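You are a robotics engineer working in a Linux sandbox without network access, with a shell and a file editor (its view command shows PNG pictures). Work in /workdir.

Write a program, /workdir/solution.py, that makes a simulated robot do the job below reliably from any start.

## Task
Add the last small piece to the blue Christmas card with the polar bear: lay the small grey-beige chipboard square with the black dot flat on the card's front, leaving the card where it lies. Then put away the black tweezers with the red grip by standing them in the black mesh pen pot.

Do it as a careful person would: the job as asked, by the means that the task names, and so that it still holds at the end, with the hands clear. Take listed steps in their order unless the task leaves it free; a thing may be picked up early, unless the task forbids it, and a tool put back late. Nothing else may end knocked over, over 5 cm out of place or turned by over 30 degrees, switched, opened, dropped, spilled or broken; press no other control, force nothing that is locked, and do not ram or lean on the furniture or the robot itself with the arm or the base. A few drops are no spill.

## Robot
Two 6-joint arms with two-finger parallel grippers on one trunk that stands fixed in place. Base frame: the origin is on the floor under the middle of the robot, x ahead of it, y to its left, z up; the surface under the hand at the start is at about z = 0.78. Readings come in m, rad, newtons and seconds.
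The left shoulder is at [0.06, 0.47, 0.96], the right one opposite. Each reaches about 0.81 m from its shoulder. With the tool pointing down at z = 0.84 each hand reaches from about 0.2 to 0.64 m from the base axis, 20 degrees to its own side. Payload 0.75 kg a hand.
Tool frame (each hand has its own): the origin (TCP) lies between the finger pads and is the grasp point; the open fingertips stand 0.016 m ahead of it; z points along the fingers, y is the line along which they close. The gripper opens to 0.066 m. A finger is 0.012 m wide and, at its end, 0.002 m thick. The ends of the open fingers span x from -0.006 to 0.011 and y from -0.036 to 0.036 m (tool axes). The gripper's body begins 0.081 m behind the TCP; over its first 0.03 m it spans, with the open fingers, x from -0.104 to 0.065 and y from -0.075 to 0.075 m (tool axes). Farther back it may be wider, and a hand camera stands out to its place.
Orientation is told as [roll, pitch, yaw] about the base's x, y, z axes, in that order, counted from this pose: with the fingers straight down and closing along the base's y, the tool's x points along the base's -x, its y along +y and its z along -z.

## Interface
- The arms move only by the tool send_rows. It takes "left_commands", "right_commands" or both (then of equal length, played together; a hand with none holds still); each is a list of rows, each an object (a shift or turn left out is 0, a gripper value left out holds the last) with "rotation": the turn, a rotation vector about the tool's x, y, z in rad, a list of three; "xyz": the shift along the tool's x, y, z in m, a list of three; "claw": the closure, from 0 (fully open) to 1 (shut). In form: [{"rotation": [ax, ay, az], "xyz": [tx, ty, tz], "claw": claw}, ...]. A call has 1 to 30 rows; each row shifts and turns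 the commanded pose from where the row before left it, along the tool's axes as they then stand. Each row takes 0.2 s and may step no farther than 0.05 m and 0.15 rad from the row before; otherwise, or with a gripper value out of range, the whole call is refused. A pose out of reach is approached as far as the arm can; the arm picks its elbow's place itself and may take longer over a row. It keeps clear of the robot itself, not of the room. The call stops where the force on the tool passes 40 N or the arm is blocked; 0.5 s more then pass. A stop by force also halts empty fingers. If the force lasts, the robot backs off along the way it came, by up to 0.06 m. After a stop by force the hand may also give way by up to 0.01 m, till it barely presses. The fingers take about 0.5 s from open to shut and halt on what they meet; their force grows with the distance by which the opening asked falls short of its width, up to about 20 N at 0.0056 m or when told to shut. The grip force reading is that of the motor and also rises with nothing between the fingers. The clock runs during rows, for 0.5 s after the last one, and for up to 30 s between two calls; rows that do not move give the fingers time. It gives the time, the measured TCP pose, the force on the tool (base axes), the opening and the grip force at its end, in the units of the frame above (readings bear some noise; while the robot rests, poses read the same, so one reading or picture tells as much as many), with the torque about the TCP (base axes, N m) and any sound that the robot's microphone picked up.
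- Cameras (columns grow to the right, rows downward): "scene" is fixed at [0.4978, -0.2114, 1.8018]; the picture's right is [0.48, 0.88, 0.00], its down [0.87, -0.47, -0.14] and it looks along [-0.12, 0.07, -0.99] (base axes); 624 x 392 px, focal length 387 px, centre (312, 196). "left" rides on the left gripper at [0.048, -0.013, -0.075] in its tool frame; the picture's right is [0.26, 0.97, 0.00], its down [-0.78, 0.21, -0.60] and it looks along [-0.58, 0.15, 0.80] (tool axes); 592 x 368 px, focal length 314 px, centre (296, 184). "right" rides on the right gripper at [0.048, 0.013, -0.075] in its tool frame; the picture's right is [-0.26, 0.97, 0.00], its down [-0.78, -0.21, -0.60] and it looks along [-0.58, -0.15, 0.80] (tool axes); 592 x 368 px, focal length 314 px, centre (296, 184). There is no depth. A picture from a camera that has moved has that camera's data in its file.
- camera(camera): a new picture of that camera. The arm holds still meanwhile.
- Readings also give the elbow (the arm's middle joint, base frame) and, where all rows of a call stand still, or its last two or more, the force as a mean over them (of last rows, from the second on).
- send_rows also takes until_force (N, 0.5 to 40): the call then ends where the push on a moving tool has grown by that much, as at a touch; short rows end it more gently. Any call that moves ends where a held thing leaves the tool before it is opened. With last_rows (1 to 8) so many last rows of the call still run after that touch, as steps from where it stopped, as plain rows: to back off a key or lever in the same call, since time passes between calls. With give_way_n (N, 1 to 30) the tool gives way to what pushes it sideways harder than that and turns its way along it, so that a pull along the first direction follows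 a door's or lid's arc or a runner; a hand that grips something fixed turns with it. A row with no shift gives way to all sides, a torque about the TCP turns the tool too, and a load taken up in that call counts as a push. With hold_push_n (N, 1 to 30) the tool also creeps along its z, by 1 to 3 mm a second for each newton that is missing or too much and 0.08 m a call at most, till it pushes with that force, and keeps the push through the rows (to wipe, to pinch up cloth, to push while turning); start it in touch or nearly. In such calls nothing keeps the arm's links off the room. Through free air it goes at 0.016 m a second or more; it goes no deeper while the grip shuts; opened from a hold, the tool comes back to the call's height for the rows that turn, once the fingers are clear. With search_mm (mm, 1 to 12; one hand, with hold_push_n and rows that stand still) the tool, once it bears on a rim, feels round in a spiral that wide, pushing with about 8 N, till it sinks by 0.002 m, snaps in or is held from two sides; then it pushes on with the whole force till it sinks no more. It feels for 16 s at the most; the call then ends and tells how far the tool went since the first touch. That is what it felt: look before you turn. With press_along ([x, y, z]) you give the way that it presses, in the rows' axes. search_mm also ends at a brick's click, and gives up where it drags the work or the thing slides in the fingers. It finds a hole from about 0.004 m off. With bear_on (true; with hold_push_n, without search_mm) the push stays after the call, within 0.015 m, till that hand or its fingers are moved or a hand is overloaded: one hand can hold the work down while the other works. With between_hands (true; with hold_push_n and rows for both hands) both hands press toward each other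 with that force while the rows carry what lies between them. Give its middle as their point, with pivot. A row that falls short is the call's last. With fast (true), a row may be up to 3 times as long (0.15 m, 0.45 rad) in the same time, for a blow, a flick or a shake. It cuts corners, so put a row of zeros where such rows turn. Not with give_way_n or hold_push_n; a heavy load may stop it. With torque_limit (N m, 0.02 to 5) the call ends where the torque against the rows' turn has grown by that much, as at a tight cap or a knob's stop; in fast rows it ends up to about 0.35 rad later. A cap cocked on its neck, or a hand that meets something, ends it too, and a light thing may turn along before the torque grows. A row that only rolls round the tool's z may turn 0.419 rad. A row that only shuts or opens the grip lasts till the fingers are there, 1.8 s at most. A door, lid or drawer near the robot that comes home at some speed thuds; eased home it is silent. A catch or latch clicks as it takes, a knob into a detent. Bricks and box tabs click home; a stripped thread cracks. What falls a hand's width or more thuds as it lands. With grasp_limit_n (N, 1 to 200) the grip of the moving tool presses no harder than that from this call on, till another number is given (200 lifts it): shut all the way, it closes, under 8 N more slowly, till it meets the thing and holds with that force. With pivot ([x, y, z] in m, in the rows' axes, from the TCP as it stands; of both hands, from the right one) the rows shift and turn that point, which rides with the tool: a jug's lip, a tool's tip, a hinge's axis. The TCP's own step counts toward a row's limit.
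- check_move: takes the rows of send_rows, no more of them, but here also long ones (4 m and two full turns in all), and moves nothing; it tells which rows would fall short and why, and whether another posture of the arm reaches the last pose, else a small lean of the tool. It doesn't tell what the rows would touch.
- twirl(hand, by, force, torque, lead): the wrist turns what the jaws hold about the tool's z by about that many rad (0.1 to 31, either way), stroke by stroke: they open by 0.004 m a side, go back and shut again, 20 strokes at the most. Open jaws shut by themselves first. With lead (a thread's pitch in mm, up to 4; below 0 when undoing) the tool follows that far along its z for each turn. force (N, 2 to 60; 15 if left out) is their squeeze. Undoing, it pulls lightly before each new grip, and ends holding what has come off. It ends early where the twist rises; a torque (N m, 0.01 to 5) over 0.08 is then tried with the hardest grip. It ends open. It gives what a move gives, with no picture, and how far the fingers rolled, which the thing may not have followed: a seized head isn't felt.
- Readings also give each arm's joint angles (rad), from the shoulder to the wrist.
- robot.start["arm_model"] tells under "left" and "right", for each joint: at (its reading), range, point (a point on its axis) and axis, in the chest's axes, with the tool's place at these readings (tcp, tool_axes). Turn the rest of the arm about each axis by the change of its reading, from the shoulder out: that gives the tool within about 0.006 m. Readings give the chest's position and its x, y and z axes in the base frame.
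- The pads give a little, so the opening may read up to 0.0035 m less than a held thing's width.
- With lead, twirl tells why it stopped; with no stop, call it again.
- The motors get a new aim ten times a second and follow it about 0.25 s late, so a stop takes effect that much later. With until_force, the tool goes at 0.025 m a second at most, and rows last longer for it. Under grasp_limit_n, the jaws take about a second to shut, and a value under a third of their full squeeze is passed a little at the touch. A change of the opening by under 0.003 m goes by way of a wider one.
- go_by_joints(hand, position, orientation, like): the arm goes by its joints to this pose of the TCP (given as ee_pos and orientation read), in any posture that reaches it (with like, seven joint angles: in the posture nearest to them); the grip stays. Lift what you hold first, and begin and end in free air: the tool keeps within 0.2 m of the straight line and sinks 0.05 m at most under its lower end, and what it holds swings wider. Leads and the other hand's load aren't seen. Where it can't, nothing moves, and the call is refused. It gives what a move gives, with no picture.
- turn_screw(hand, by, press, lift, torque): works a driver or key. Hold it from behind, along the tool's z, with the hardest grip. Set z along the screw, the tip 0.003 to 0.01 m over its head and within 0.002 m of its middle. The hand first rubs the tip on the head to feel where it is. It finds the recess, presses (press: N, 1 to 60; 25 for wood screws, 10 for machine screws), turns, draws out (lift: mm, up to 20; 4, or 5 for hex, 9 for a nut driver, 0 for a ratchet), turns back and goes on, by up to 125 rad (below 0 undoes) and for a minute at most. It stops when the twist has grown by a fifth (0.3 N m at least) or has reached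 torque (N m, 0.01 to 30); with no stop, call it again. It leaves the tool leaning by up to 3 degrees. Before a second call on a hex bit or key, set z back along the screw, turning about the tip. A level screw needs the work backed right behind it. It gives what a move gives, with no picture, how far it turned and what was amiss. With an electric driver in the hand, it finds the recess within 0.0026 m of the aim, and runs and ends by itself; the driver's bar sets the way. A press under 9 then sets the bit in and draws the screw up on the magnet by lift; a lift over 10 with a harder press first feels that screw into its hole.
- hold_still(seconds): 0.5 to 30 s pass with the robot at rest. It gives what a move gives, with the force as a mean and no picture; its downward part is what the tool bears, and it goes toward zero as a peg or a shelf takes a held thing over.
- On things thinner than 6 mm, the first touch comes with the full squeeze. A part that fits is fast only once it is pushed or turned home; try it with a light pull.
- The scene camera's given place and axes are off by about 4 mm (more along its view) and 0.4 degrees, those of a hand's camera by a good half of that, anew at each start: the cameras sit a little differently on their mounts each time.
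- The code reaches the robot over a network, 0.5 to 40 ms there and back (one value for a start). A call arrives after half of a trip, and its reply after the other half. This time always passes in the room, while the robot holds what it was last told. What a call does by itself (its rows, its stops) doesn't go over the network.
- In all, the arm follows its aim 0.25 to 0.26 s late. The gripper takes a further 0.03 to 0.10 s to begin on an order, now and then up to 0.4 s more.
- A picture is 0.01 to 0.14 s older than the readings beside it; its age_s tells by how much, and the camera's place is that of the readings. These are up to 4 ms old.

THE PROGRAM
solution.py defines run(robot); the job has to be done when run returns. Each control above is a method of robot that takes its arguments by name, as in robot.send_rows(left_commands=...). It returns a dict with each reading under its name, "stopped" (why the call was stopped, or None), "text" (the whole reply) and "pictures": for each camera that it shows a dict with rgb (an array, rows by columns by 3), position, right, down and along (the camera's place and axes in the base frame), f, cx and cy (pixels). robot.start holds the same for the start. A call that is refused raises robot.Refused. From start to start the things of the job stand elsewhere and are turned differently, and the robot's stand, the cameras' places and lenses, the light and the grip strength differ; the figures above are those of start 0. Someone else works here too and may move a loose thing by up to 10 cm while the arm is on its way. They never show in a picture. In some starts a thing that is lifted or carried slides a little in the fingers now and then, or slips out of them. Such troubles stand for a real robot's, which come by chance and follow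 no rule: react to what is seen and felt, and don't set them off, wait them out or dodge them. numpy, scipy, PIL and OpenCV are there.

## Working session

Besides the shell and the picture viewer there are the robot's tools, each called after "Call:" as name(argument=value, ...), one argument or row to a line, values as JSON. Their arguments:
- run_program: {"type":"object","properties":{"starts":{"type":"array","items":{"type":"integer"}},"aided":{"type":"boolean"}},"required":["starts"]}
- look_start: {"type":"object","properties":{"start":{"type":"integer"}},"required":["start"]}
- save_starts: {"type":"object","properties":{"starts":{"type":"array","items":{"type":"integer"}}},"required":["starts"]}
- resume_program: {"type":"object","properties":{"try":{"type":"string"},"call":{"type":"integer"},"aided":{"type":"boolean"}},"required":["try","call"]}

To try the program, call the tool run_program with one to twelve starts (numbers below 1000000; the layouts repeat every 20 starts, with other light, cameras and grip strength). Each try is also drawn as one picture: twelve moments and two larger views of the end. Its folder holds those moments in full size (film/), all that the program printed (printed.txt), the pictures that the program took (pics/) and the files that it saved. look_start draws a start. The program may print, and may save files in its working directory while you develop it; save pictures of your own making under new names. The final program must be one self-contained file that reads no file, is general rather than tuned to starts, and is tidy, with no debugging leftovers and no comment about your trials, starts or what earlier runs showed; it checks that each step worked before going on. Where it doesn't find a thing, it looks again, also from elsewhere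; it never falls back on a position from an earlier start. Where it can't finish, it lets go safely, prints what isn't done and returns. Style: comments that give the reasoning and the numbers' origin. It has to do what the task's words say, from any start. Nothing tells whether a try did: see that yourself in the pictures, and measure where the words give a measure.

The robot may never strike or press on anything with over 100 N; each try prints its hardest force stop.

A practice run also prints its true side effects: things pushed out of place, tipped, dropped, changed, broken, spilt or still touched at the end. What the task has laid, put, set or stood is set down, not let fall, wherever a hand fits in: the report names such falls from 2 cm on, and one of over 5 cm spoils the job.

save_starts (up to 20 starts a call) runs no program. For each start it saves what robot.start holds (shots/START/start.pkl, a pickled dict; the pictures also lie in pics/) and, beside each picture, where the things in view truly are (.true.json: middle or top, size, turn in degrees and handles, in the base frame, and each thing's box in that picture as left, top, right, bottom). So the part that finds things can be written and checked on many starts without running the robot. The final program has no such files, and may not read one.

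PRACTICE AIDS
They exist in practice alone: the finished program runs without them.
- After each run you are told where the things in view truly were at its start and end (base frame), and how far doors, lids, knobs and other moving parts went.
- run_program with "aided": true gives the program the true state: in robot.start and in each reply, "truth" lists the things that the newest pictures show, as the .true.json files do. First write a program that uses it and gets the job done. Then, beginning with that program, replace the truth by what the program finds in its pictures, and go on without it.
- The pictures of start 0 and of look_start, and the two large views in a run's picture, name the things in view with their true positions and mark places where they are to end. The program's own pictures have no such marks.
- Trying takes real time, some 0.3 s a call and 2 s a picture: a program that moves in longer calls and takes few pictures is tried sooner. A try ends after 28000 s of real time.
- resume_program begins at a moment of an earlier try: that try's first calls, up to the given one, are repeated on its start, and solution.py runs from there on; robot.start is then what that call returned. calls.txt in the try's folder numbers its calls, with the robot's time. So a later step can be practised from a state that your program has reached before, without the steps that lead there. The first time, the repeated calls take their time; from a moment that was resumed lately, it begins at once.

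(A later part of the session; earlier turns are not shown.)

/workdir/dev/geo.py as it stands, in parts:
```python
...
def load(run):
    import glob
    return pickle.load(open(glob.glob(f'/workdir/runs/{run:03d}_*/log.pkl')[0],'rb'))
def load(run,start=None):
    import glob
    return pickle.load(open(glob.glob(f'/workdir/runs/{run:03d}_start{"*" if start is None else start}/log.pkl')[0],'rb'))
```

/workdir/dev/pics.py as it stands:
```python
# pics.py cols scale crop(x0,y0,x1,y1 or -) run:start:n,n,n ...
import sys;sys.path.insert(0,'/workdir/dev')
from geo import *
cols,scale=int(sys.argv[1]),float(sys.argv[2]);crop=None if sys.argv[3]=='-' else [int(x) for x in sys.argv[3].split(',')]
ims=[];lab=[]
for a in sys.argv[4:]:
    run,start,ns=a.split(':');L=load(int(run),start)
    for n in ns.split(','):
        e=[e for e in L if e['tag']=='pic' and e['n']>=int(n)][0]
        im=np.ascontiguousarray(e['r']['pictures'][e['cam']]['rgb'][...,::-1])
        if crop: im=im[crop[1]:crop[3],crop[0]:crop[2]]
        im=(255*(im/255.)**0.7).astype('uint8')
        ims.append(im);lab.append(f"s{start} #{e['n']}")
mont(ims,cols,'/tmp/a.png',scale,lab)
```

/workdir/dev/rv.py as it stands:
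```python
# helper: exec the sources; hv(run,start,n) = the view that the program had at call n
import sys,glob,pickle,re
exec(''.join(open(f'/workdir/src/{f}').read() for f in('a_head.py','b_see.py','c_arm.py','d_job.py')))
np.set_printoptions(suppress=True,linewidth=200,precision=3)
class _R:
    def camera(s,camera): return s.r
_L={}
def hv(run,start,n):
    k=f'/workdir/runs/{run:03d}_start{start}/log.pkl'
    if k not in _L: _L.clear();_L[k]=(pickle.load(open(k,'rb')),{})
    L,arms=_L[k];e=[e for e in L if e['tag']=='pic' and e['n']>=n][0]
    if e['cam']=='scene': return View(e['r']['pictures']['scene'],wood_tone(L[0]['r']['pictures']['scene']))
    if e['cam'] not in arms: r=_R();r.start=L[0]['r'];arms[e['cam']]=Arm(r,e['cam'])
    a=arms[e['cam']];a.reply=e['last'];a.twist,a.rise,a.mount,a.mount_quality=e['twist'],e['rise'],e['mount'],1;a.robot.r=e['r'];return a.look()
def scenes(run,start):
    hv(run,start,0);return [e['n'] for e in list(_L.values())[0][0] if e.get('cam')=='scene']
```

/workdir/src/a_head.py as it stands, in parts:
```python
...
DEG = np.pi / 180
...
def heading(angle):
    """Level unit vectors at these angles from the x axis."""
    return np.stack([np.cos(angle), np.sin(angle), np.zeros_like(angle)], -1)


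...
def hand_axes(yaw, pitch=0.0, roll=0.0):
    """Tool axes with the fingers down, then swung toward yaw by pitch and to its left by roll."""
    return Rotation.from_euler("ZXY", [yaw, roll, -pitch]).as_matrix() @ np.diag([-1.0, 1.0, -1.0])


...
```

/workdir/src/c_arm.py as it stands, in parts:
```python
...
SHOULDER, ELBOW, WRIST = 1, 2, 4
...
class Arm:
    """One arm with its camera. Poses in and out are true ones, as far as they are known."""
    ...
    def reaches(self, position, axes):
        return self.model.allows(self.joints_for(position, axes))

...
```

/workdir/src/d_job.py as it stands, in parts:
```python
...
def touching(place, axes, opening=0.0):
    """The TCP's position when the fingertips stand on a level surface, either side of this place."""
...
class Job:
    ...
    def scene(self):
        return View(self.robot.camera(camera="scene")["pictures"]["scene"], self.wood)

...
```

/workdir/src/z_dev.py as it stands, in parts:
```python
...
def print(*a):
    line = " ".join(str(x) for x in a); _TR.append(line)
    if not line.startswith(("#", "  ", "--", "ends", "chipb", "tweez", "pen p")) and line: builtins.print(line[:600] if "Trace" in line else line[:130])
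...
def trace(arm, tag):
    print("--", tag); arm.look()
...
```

View /tmp/a.png

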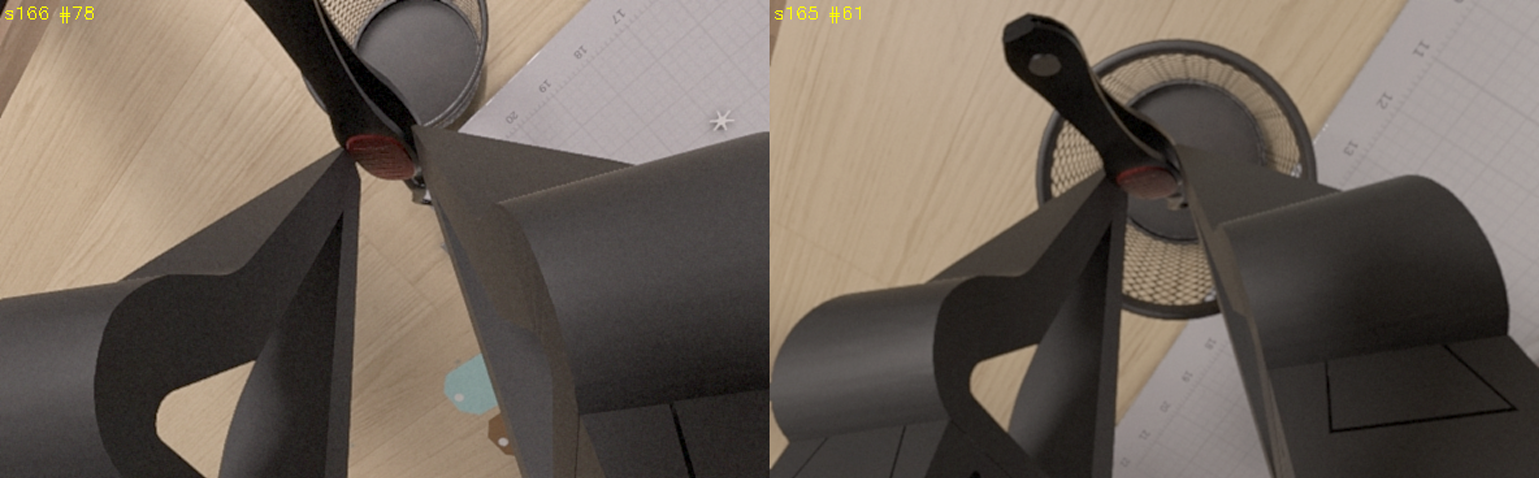

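```bash
cd /workdir; cat > solution.py <<'E'
import pickle
def run(robot):
    L=pickle.load(open('/workdir/runs/046_start166/log.pkl','rb'))
    rows=[e for e in L if e.get('n')==79][0]['kw']['right_commands']
    out=[]
    for r in rows[:4]: out.append([r])
    for r in rows[4:8]:
        for k in range(2): out.append([{"xyz":[x/2 for x in r['xyz']],"rotation":[x/2 for x in r['rotation']]}])
    for i,rr in enumerate(out):
        a=robot.send_rows(right_commands=rr)
        if i in (3,6,8,11): robot.camera(camera='right')
        print(i,a['right_ee_pos'],a['right_width'],[(t['centre'],t.get('yaw'),t.get('tilt')) for t in a['truth'] if t['name'] in('tweezers','pen pot')],a['stopped'])
E
```

```text
(no output)
```

Call:
resume_program(
  try="046_start166",
  call=78,
  aided=true,
)

```text
start 166: the program ran to its end; ended at 154 s after 16 calls; force stops 0; side effects: tweezers leaf is still touched; picture: runs/047_start166/film.png
truly, at the start (base frame, m): chipboard square middle [0.379, 0.224, 0.781], turned -124.0 degrees; tweezers middle [0.688, -0.189, 0.791], turned -99.0 degrees; pen pot middle [0.442, -0.39, 0.829], turned -121.0 degrees; card front middle [0.384, 0.001, 0.782], turned to -0.0 degrees (shut 0.0, open 172.0); ribbon bow middle [0.412, 0.015, 0.786], turned to -0.0 degrees (shut -4.0, open 60.0); ribbon bow middle [0.431, 0.039, 0.783], turned to -4.5 degrees (shut -9.0, open 60.0); pointed paper snowflake middle [0.608, -0.33, 0.786], turned -82.0 degrees; pick cap middle [0.641, -0.229, 0.791], turned 69.0 degrees; feathery paper snowflake middle [0.637, -0.182, 0.786], turned -72.0 degrees; wax pick middle [0.587, 0.013, 0.79], turned 99.0 degrees; pointed paper snowflake middle [0.661, -0.228, 0.786], turned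 -70.0 degrees; tweezer grip middle [0.686, -0.196, 0.796], turned to -0.0 degrees (shut 0.0, open 4.0)
truly, at the end (base frame, m): chipboard square middle [0.382, -0.015, 0.785], turned -145.0 degrees; tweezers middle [0.455, -0.389, 0.878], turned 134.0 degrees; pen pot middle [0.442, -0.39, 0.829], turned -121.0 degrees; tweezer grip middle [0.45, -0.384, 0.883], turned to -0.0 degrees (shut 0.0, open 4.0); pointed paper snowflake middle [0.608, -0.33, 0.786], turned -82.0 degrees; gift tag middle [0.639, -0.505, 0.78], turned -94.0 degrees; pick cap middle [0.641, -0.229, 0.791], turned 69.0 degrees; pointed paper snowflake middle [0.661, -0.228, 0.786], turned -70.0 degrees; glue bottle middle [0.732, -0.219, 0.811], turned -1.0 degrees; nozzle cap middle [0.731, -0.147, 0.811], turned -11.0 degrees; sequin box lid middle [0.779, -0.183, 0.796], turned to -0.0 degrees (shut 0.0, open 150.0); sequin box middle [0.78, -0.183, 0.791], turned -91.0 degrees; card front middle [0.384, 0.0, 0.782], turned to -0.0 degrees (shut 0.0, open 172.0); card offcut middle [0.525, 0.594, 0.784], turned -95.0 degrees; card offcut middle [0.525, 0.618, 0.784], turned -91.0 degrees; scrap tray middle [0.525, 0.63, 0.792], turned -90.0 degrees
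truly, parts that move: card front turns from 0 (shut) to 172 (open) degrees: -0 at the start, -0 to -0 on the way, -0 at the end; ribbon bow turns from -4 (shut) to 60 (open) degrees: -0 at the start, -3.4 to -0 on the way, -3.4 at the end; ribbon bow turns from -9 (shut) to 60 (open) degrees: -4.5 at the start, -4.5 to -4.2 on the way, -4.2 at the end; tweezer grip turns from 0 (shut) to 4 (open) degrees: -0 at the start, -0 to -0 on the way, -0 at the end; sequin box lid turns from 0 (shut) to 150 (open) degrees: -0 at the start, -0 to -0 on the way, -0 at the end; ribbon bow turns from -9 (shut) to 60 (open) degrees: -4.1 at the start, -4.5 to -4.1 on the way, -4.5 at the end; ribbon bow turns from -4 (shut) to 60 (open) degrees: -3.4 at the start, -3.4 to -3.4 on the way, -3.4 at the end
0 [0.4851, -0.4076, 0.9747] 0.0147 [([0.472, -0.401, 0.955], 158.0, 64), ([0.442, -0.39, 0.829], -121.0, 0)] None
1 [0.4784, -0.4034, 0.9711] 0.0147 [([0.466, -0.397, 0.952], 159.0, 64), ([0.442, -0.39, 0.829], -121.0, 0)] None
2 [0.4715, -0.3994, 0.9684] 0.0147 [([0.459, -0.393, 0.949], 159.0, 64), ([0.442, -0.39, 0.829], -121.0, 0)] None
3 [0.4645, -0.3942, 0.9643] 0.0147 [([0.452, -0.388, 0.945], 159.0, 64), ([0.442, -0.39, 0.829], -121.0, 0)] None
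4 [0.4644, -0.3939, 0.9574] 0.0147 [([0.452, -0.388, 0.938], 160.0, 64), ([0.442, -0.39, 0.829], -121.0, 0)] None
5 [0.4645, -0.3941, 0.9465] 0.0147 [([0.452, -0.389, 0.926], 158.0, 61), ([0.442, -0.39, 0.829], -121.0, 0)] None
6 [0.4641, -0.3942, 0.9361] 0.0147 [([0.453, -0.39, 0.916], 154.0, 51), ([0.442, -0.39, 0.829], -121.0, 0)] None
7 [0.4647, -0.3941, 0.9256] 0.0147 [([0.454, -0.39, 0.905], 152.0, 43), ([0.442, -0.39, 0.829], -121.0, 0)] None
8 [0.4647, -0.3941, 0.9156] 0.0 [([0.455, -0.389, 0.878], 134.0, 2), ([0.442, -0.39, 0.829], -121.0, 0)] stopped in row 1 (right hand): the held thing left the tool; the commanded pose is now the measured one
9 [0.4661, -0.394, 0.9124] 0.0 [([0.455, -0.389, 0.878], 134.0, 2), ([0.442, -0.39, 0.829], -121.0, 0)] None
10 [0.4667, -0.3938, 0.9084] 0.0 [([0.455, -0.389, 0.878], 134.0, 2), ([0.442, -0.39, 0.829], -121.0, 0)] None
11 [0.4671, -0.3938, 0.9034] 0.0 [([0.455, -0.389, 0.878], 134.0, 1), ([0.442, -0.39, 0.829], -121.0, 0)] None
```

```bash
cd /workdir; ls runs/047_start166/pics | tail -12; python3 - <<'E'
import cv2,glob,numpy as np
fs=sorted(glob.glob('/workdir/runs/047_start166/pics/*_right.png'))[-4:]
ims=[(255*(cv2.imread(f)/255.)**0.7).astype('uint8') for f in fs]
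cv2.imwrite('/tmp/a.png',cv2.resize(np.vstack([np.hstack(ims[:2]),np.hstack(ims[2:])]),None,fx=1.3,fy=1.3))
E
cp /tmp/a.png /tmp/b.png;  python3 dev/pics.py 2 1.3 - 46:166:52,54,59,67 >/dev/null
```

```text
099_right.json
099_right.png
104_right.json
104_right.png
109_right.json
109_right.png
112_right.json
112_right.png
116_right.json
116_right.png
```

View /tmp/b.png

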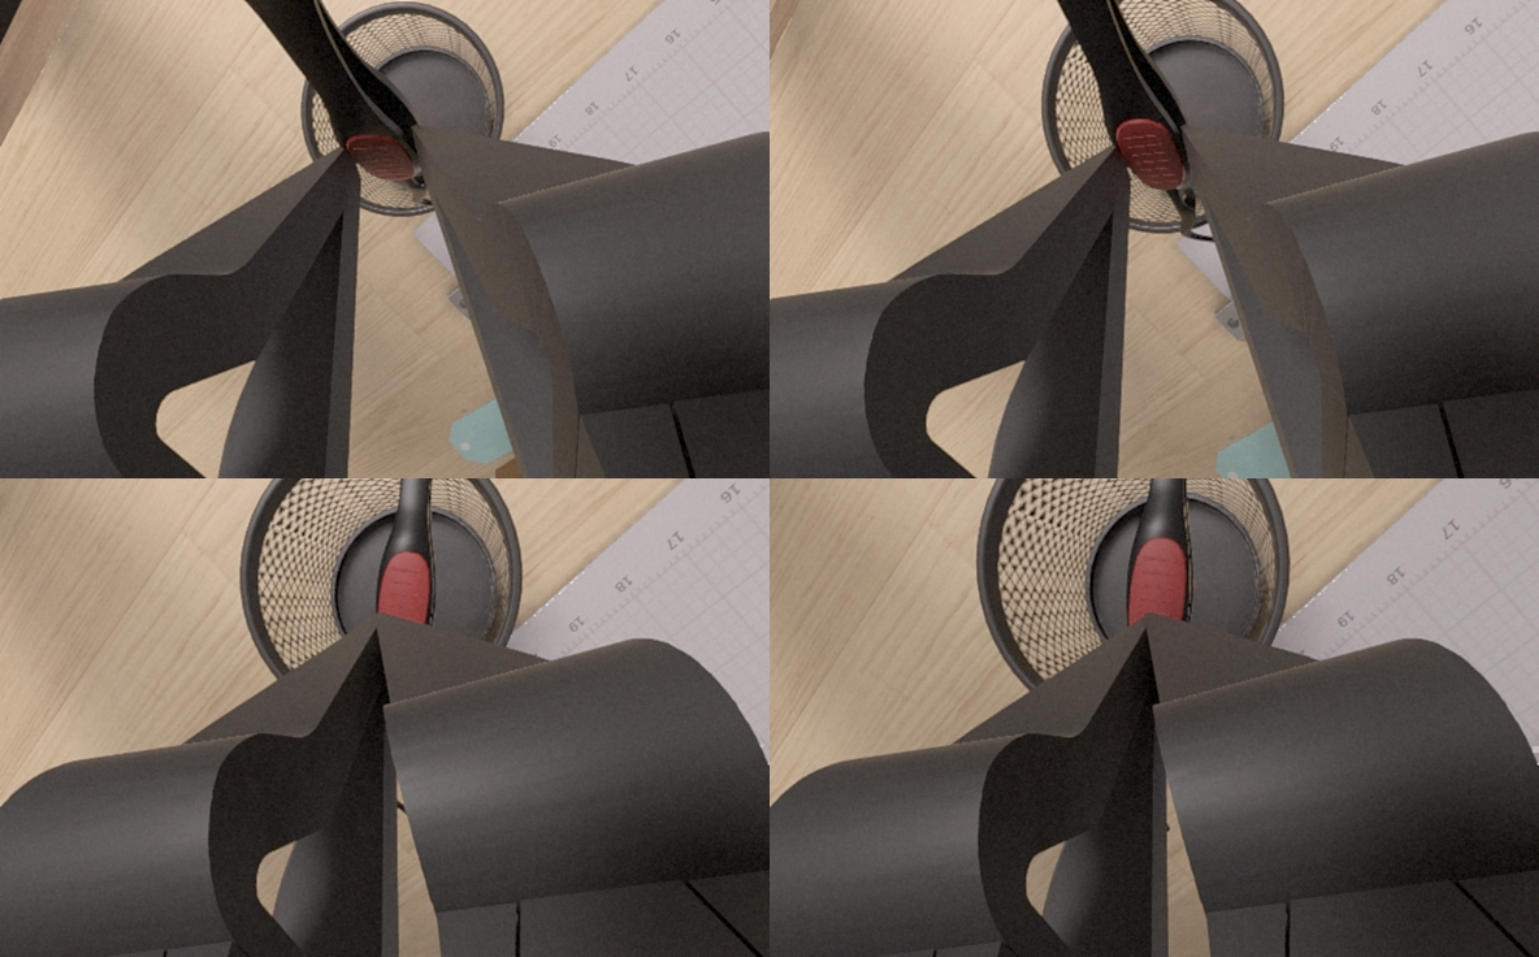

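View /tmp/a.png

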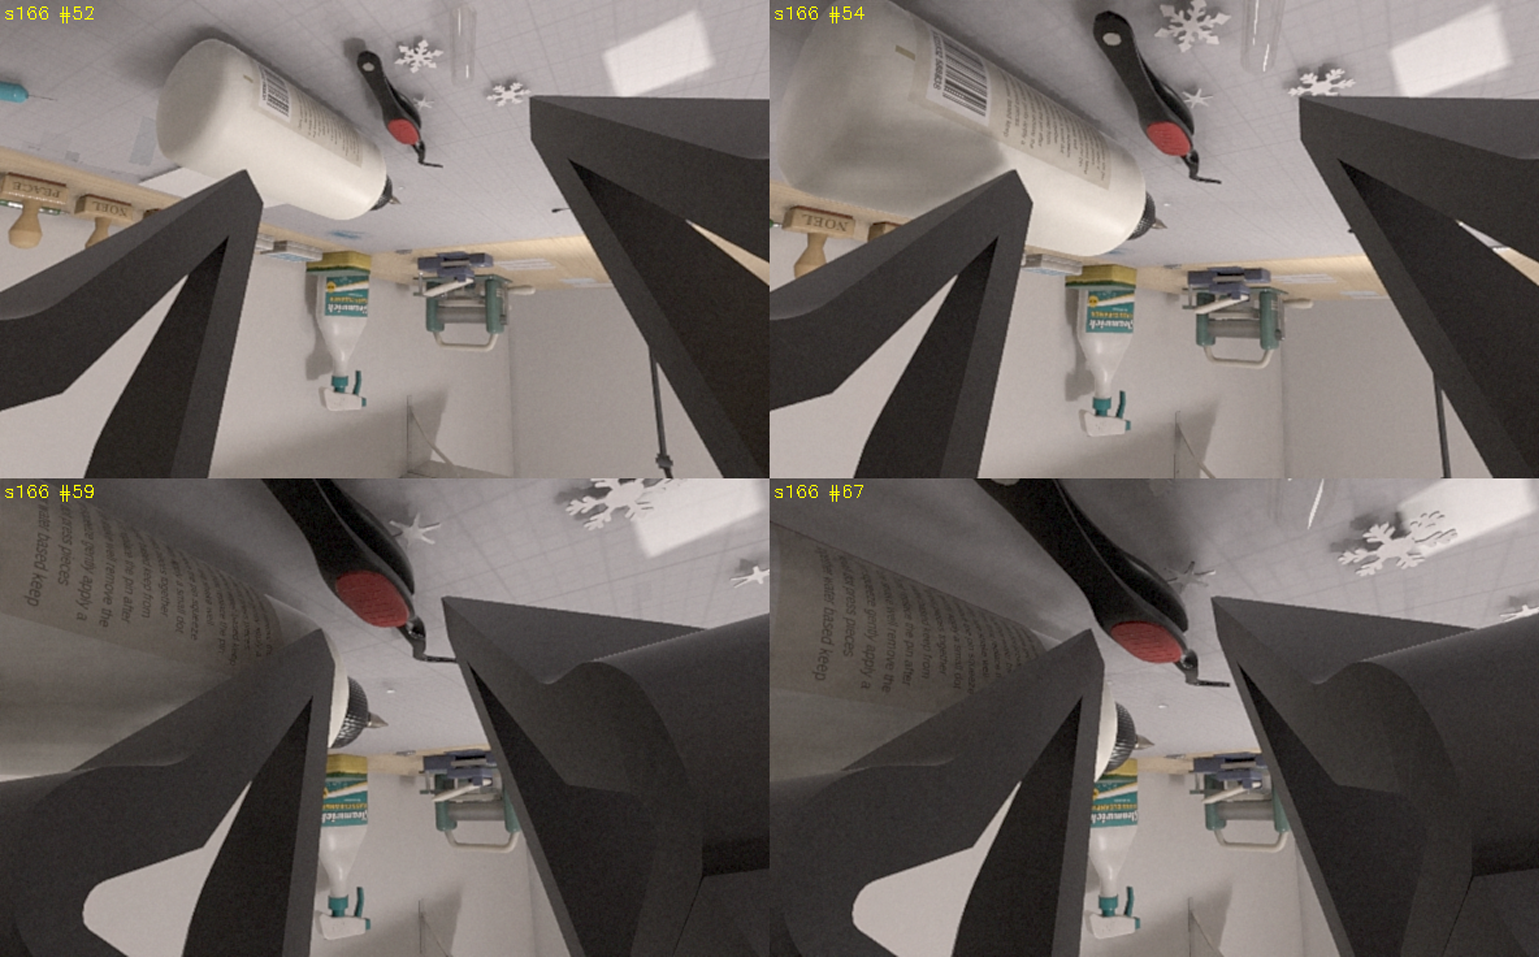

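```bash
cd /workdir; cat > dev/rimstat.py <<'E'
import glob,re,sys,numpy as np
out=[]
for f in sorted(glob.glob('/workdir/runs/*/trace.txt')):
    run=int(f.split('/')[-2][:3])
    if run not in map(int,sys.argv[1:]): continue
    L=open(f).read().split('\n');seq=[];pot=None
    for i,l in enumerate(L):
        m=re.match(r'\s+find_(pot|rim) \[(.*)\]',l)
        if m:
            v=np.array(m.group(2).split(),float)
            if m.group(1)=='pot':
                if len(seq)>=2: break
                pot=v;seq=[]
            else: seq.append((int(re.match(r'#(\d+)',L[i-1]).group(1)),v))
    if len(seq)>=2: print(f.split('/')[-2],[s[0] for s in seq],'scene',pot[:2]-seq[1][1][:2],'first',seq[0][1]-seq[1][1],'z',seq[0][1][2],seq[1][1][2])
E
python3 dev/rimstat.py 29 30 31 38 46
```

```text
029_start112 [58, 60, 66] scene [-2.  0.] first [ 4.  1. -4.] z 776.0 780.0
029_start113 [61, 63, 69] scene [1. 5.] first [ 2. -1.  0.] z 778.0 778.0
029_start114 [60, 62, 68] scene [4. 1.] first [4. 0. 2.] z 782.0 780.0
029_start115 [60, 62, 68] scene [ 4. -8.] first [-2. -2. -2.] z 780.0 782.0
029_start116 [57, 59, 65] scene [ 3. -2.] first [1. 2. 0.] z 780.0 780.0
029_start117 [58, 60, 66] scene [-5.  3.] first [0. 2. 0.] z 782.0 782.0
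029_start118 [59, 61, 67] scene [-8. 13.] first [ 2. -1.  0.] z 780.0 780.0
029_start119 [87, 89, 95] scene [4. 3.] first [ 0. -4. -2.] z 778.0 780.0
029_start120 [107, 109, 115] scene [1. 5.] first [1. 3. 4.] z 784.0 780.0
029_start121 [57, 59, 65] scene [3. 6.] first [ 7.  0. -2.] z 770.0 772.0
029_start122 [53, 55, 61] scene [-6. -3.] first [ 2. -1.  2.] z 782.0 780.0
029_start123 [55, 57, 63] scene [11.  5.] first [1. 1. 0.] z 780.0 780.0
030_start124 [123, 125, 131] scene [3. 5.] first [ 0. -3.  2.] z 782.0 780.0
030_start125 [60, 62, 68] scene [-3. -8.] first [  5. -17.  -2.] z 782.0 784.0
030_start126 [53, 55, 61] scene [  3. -14.] first [2. 3. 0.] z 778.0 778.0
030_start127 [59, 61, 67] scene [6. 1.] first [ 2. -1. 10.] z 790.0 780.0
030_start128 [57, 59, 65] scene [ -1. -13.] first [  3. -17. -18.] z 766.0 784.0
030_start129 [80, 82, 88] scene [-6.  5.] first [-1.  4.  2.] z 786.0 784.0
030_start130 [86, 88, 94] scene [ 4. -1.] first [-1. -3.  0.] z 782.0 782.0
030_start131 [63, 65, 71] scene [0. 5.] first [0. 4. 4.] z 786.0 782.0
030_start132 [54, 56, 62] scene [ 1. -7.] first [ 7.  0. 12.] z 790.0 778.0
030_start133 [59, 61, 67] scene [-6.  7.] first [ 2. -1.  4.] z 782.0 778.0
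030_start134 [114, 116, 122] scene [-2.  1.] first [ 1. -1. -6.] z 774.0 780.0
030_start135 [56, 58, 64] scene [ 4. 14.] first [ 1. -3.  2.] z 784.0 782.0
031_start137 [60, 62, 68] scene [6. 1.] first [1. 2. 2.] z 784.0 782.0
031_start138 [54, 56, 62] scene [-8.  4.] first [ 2. -2.  0.] z 780.0 780.0
031_start139 [57, 59, 65] scene [ 8. -1.] first [ 0. -5.  0.] z 778.0 778.0
031_start140 [57, 59, 65] scene [-2. -9.] first [2. 3. 0.] z 780.0 780.0
031_start141 [217, 219, 225] scene [-5.  5.] first [ 6. -1. -2.] z 770.0 772.0
031_start142 [54, 56, 62] scene [6. 2.] first [ 1. -2. -2.] z 778.0 780.0
031_start143 [52, 54, 60] scene [ 5. -6.] first [2. 2. 0.] z 780.0 780.0
031_start144 [58, 60, 66] scene [-8.  7.] first [ 0. -4.  2.] z 782.0 780.0
031_start145 [54, 56, 62] scene [-2.  4.] first [-4.  1.  6.] z 790.0 784.0
031_start146 [60, 62, 68] scene [ 7. -2.] first [ 0.  4. -2.] z 774.0 776.0
031_start147 [63, 65, 71] scene [-4. -5.] first [ 2.  1. -2.] z 778.0 780.0
038_start136 [54, 56, 62] scene [ -3. -10.] first [1. 1. 2.] z 780.0 778.0
038_start149 [55, 57, 63] scene [6. 2.] first [0. 4. 0.] z 784.0 784.0
038_start150 [88, 90, 96] scene [1. 5.] first [-1. -3.  4.] z 788.0 784.0
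038_start151 [58, 60, 66] scene [ 9. -5.] first [22. -6.  0.] z 784.0 784.0
038_start152 [135, 137, 143] scene [3. 3.] first [ 1.  2. -2.] z 776.0 778.0
038_start153 [58, 60, 66] scene [ 3. -1.] first [ 1. -1.  0.] z 778.0 778.0
038_start155 [87, 89, 95] scene [-4. 16.] first [-2. -3.  4.] z 786.0 782.0
038_start156 [140, 142, 148] scene [-7.  0.] first [ 0.  2. -6.] z 774.0 780.0
038_start157 [60, 62, 68] scene [-8.  1.] first [0. 1. 0.] z 782.0 782.0
038_start158 [61, 63, 69] scene [4. 4.] first [ 2. -3.  0.] z 780.0 780.0
046_start159 [62, 64, 70] scene [2. 6.] first [ 0. -4.  0.] z 778.0 778.0
046_start160 [121, 123, 129] scene [-2. -5.] first [3. 0. 8.] z 788.0 780.0
046_start161 [61, 63, 69] scene [ 2. -2.] first [ 7.  1. -4.] z 768.0 772.0
046_start162 [60, 62, 68] scene [-7.  7.] first [ 1.  0. -2.] z 778.0 780.0
046_start163 [56, 58, 64] scene [-7.  3.] first [2. 2. 0.] z 780.0 780.0
046_start164 [60, 62, 68] scene [ 3. -1.] first [ 2. -4.  0.] z 780.0 780.0
046_start165 [59, 61, 67] scene [ 8. -6.] first [ 0. -2.  6.] z 790.0 784.0
046_start167 [57, 59, 65] scene [ -6. -10.] first [ 0.  1. -4.] z 776.0 780.0
046_start168 [54, 56, 62] scene [8. 6.] first [-2.  0.  0.] z 782.0 782.0
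046_start169 [55, 57, 63] scene [ 8. -1.] first [ 18.  -2. -10.] z 774.0 784.0
```

```bash
cd /workdir; python3 dev/pics.py 3 0.85 - 30:125:60 30:128:57 38:151:58 46:169:55 46:168:54 46:163:56 46:162:60 29:118:59 30:135:56 >/dev/null
```

```text
(no output)
```

View /tmp/a.png

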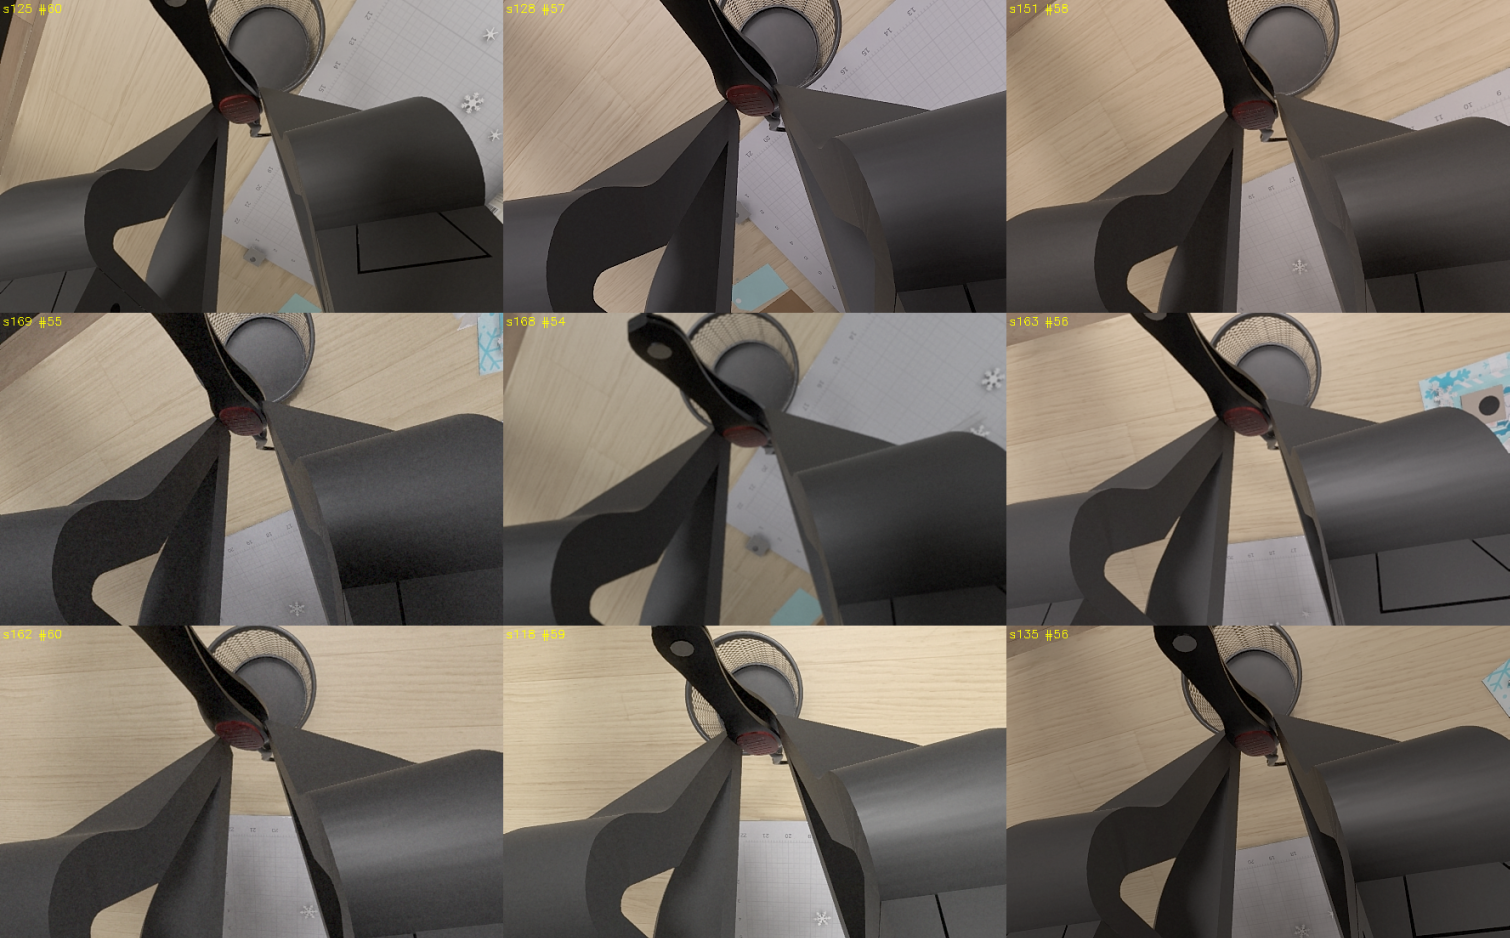

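```bash
cd /workdir; grep -n "find_tweezers\|Setback\|tweezers\[" runs/046_start170/trace.txt | cut -c1-260 | head -14; cat > /tmp/r.py <<'E'
exec(open('/workdir/dev/rv.py').read())
L=pickle.load(open('/workdir/runs/046_start170/log.pkl','rb'))
r=_R();r.start=L[0]['r'];a=Arm(r,'right');print(a.shoulder, a.model.limits)
for el in (0.52,0.4,0.3):
  a.model.limits[ELBOW,0]=el
  for p in (0,20,30,42,50,60,70):
    ax=hand_axes(0.5,p*DEG)
    ok=[d for d in np.arange(0.4,0.9,0.002) if a.reaches(touching(np.r_[(a.shoulder+heading(0.5)*d)[:2],0.786],ax),ax)]
    print(el,p,round(max(ok),3) if ok else None,end=' | ')
  print()
E
python3 /tmp/r.py
```

```text
1:chipboar[0.378, 0.258, 0.781] y107.0 t0 tweezers[0.688, -0.139, 0.791] y-99.0 t2 pen pot[0.428, -0.351, 0.829] y-8.0 t0 card fro[0.373, 0.081, 0.782] yNone tNone
46:    find_tweezers [ 686.2 -140.8  786. ] y76.0
50:    find_tweezers [ 665.9 -153.4  786. ] y82.0
53:    find_tweezers [ 665.9 -151.8  786. ] y82.0
55:    find_tweezers [ 685.5 -127.6  786. ] y76.0
57:#42(5) t77.3 r move to [ 0.6793 -0.1301  0.822 ] err [ 2.1 -1.2  2. ] deg [-0.1 -0.6 -0.2] F [9.7, 3.1, 3.8] w28.1/0.0  tweezers[0.706, -0.049, 0.79] y-94.0 t0
59:    find_tweezers [705.4 -56.8 786. ] y76.0
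60:Setback: the hand does not see the tweezers at the same place as before
68:    find_tweezers [705.1 -51.2 786. ] y82.0
69:Setback: no hand can get at the tweezers
74:    find_tweezers [705.  -51.2 786. ] y82.0
75:Setback: no hand can get at the tweezers
80:    find_tweezers [705.1 -51.2 786. ] y82.0
81:Setback: no hand can get at the tweezers
[ 0.06 -0.47  0.96] [[-3.024  3.024]
 [-1.785  1.192]
 [ 0.52   3.077]
 [-3.024  3.024]
 [ 0.25   2.03 ]
 [-3.024  3.024]]
0.52 0 0.592 | 0.52 20 0.664 | 0.52 30 0.698 | 0.52 42 0.732 | 0.52 50 0.748 | 0.52 60 None | 0.52 70 None | 
0.4 0 0.596 | 0.4 20 0.666 | 0.4 30 0.698 | 0.4 42 0.732 | 0.4 50 0.748 | 0.4 60 None | 0.4 70 None | 
0.3 0 0.596 | 0.3 20 0.666 | 0.3 30 0.698 | 0.3 42 0.732 | 0.3 50 0.748 | 0.3 60 None | 0.3 70 None | 
```

View /workdir/runs/046_start170/film.png

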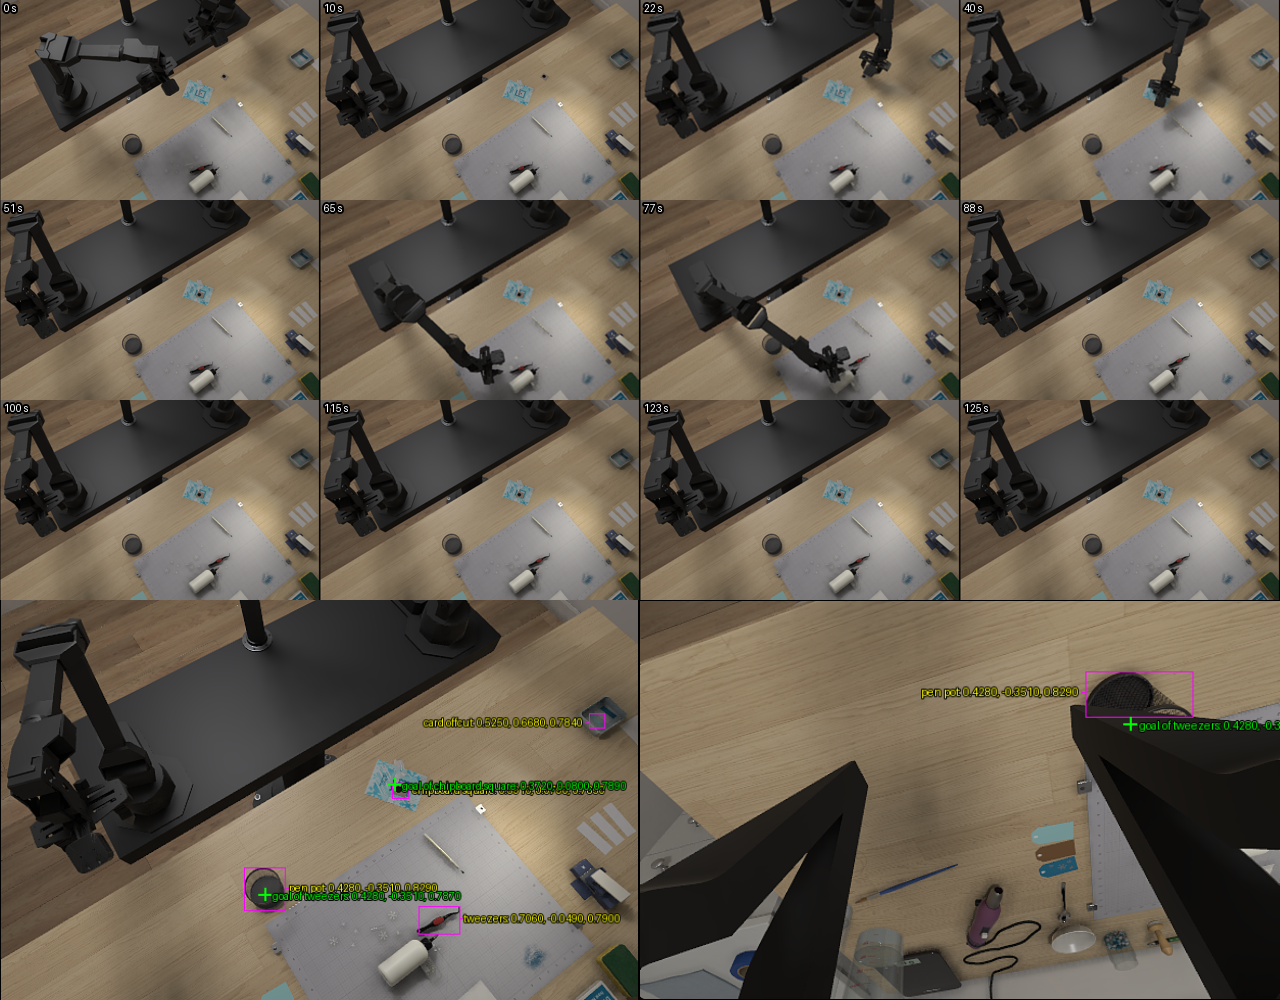

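```bash
cd /workdir; cat > dev/teleports.py <<'E'
import glob,pickle,numpy as np,re
seen={}
for d in sorted(glob.glob('/workdir/runs/*/trace.txt')):
    name=d.split('/')[-2];s=int(name.split('start')[1]);run=int(name[:3])
    if run not in (29,30,31,38,46) and not (run<29 and run>10) and run<48: continue
    last={};mv=[];ok=False
    for l in open(d):
        w=re.search(r' w([\d.]+)/([\d.]+)',l)
        for m in re.finditer(r'(chipboar|tweezers|pen pot|card fro)\[([^\]]*)\] y(\S+) t(\S+)',l):
            ok=True
            p=np.array(m.group(2).split(','),float);k=m.group(1)
            if k in last and np.linalg.norm((p-last[k])[:2])>0.02 and abs(p[2]-last[k][2])<0.007 and w and float(w.group(2))<1: mv.append((k,last[k][:2],p[:2],m.group(3),round(float(np.hypot(*(last[k][:2]-[0.06,-0.47]))),3),round(float(np.hypot(*(p[:2]-[0.06,-0.47]))),3)))
            last[k]=p
    if ok and (s not in seen or mv): seen[s]=(name,mv)
print(len(seen))
for s,(n,mv) in seen.items():
    for m in mv: print(n,*m)
E
python3 dev/teleports.py; python3 - <<'E'
import glob,json,numpy as np
D=[]
for f in glob.glob('/workdir/shots/*/pics/*scene.true.json'):
    j=json.load(open(f));j=j if isinstance(j,list) else j.get('things',j)
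    for t in j:
        if t['name']=='tweezers': c=t.get('centre') or t.get('middle');D.append(np.hypot(c[0]-.06,c[1]+.47))
print(len(D),np.percentile(D,[0,10,50,75,90,95,99,100]).round(3))
E
```

```text
108
014_start46 tweezers [ 0.688 -0.189] [ 0.687 -0.12 ] -97.0 0.688 0.718
015_start60 pen pot [ 0.4   -0.276] [ 0.321 -0.306] -38.0 0.391 0.308
018_start84 tweezers [ 0.356 -0.31 ] [ 0.312 -0.275] -117.0 0.336 0.319
046_start170 tweezers [ 0.688 -0.139] [ 0.706 -0.049] -94.0 0.71 0.771
139 [0.688 0.688 0.688 0.688 0.71  0.71  0.71  0.71 ]
```

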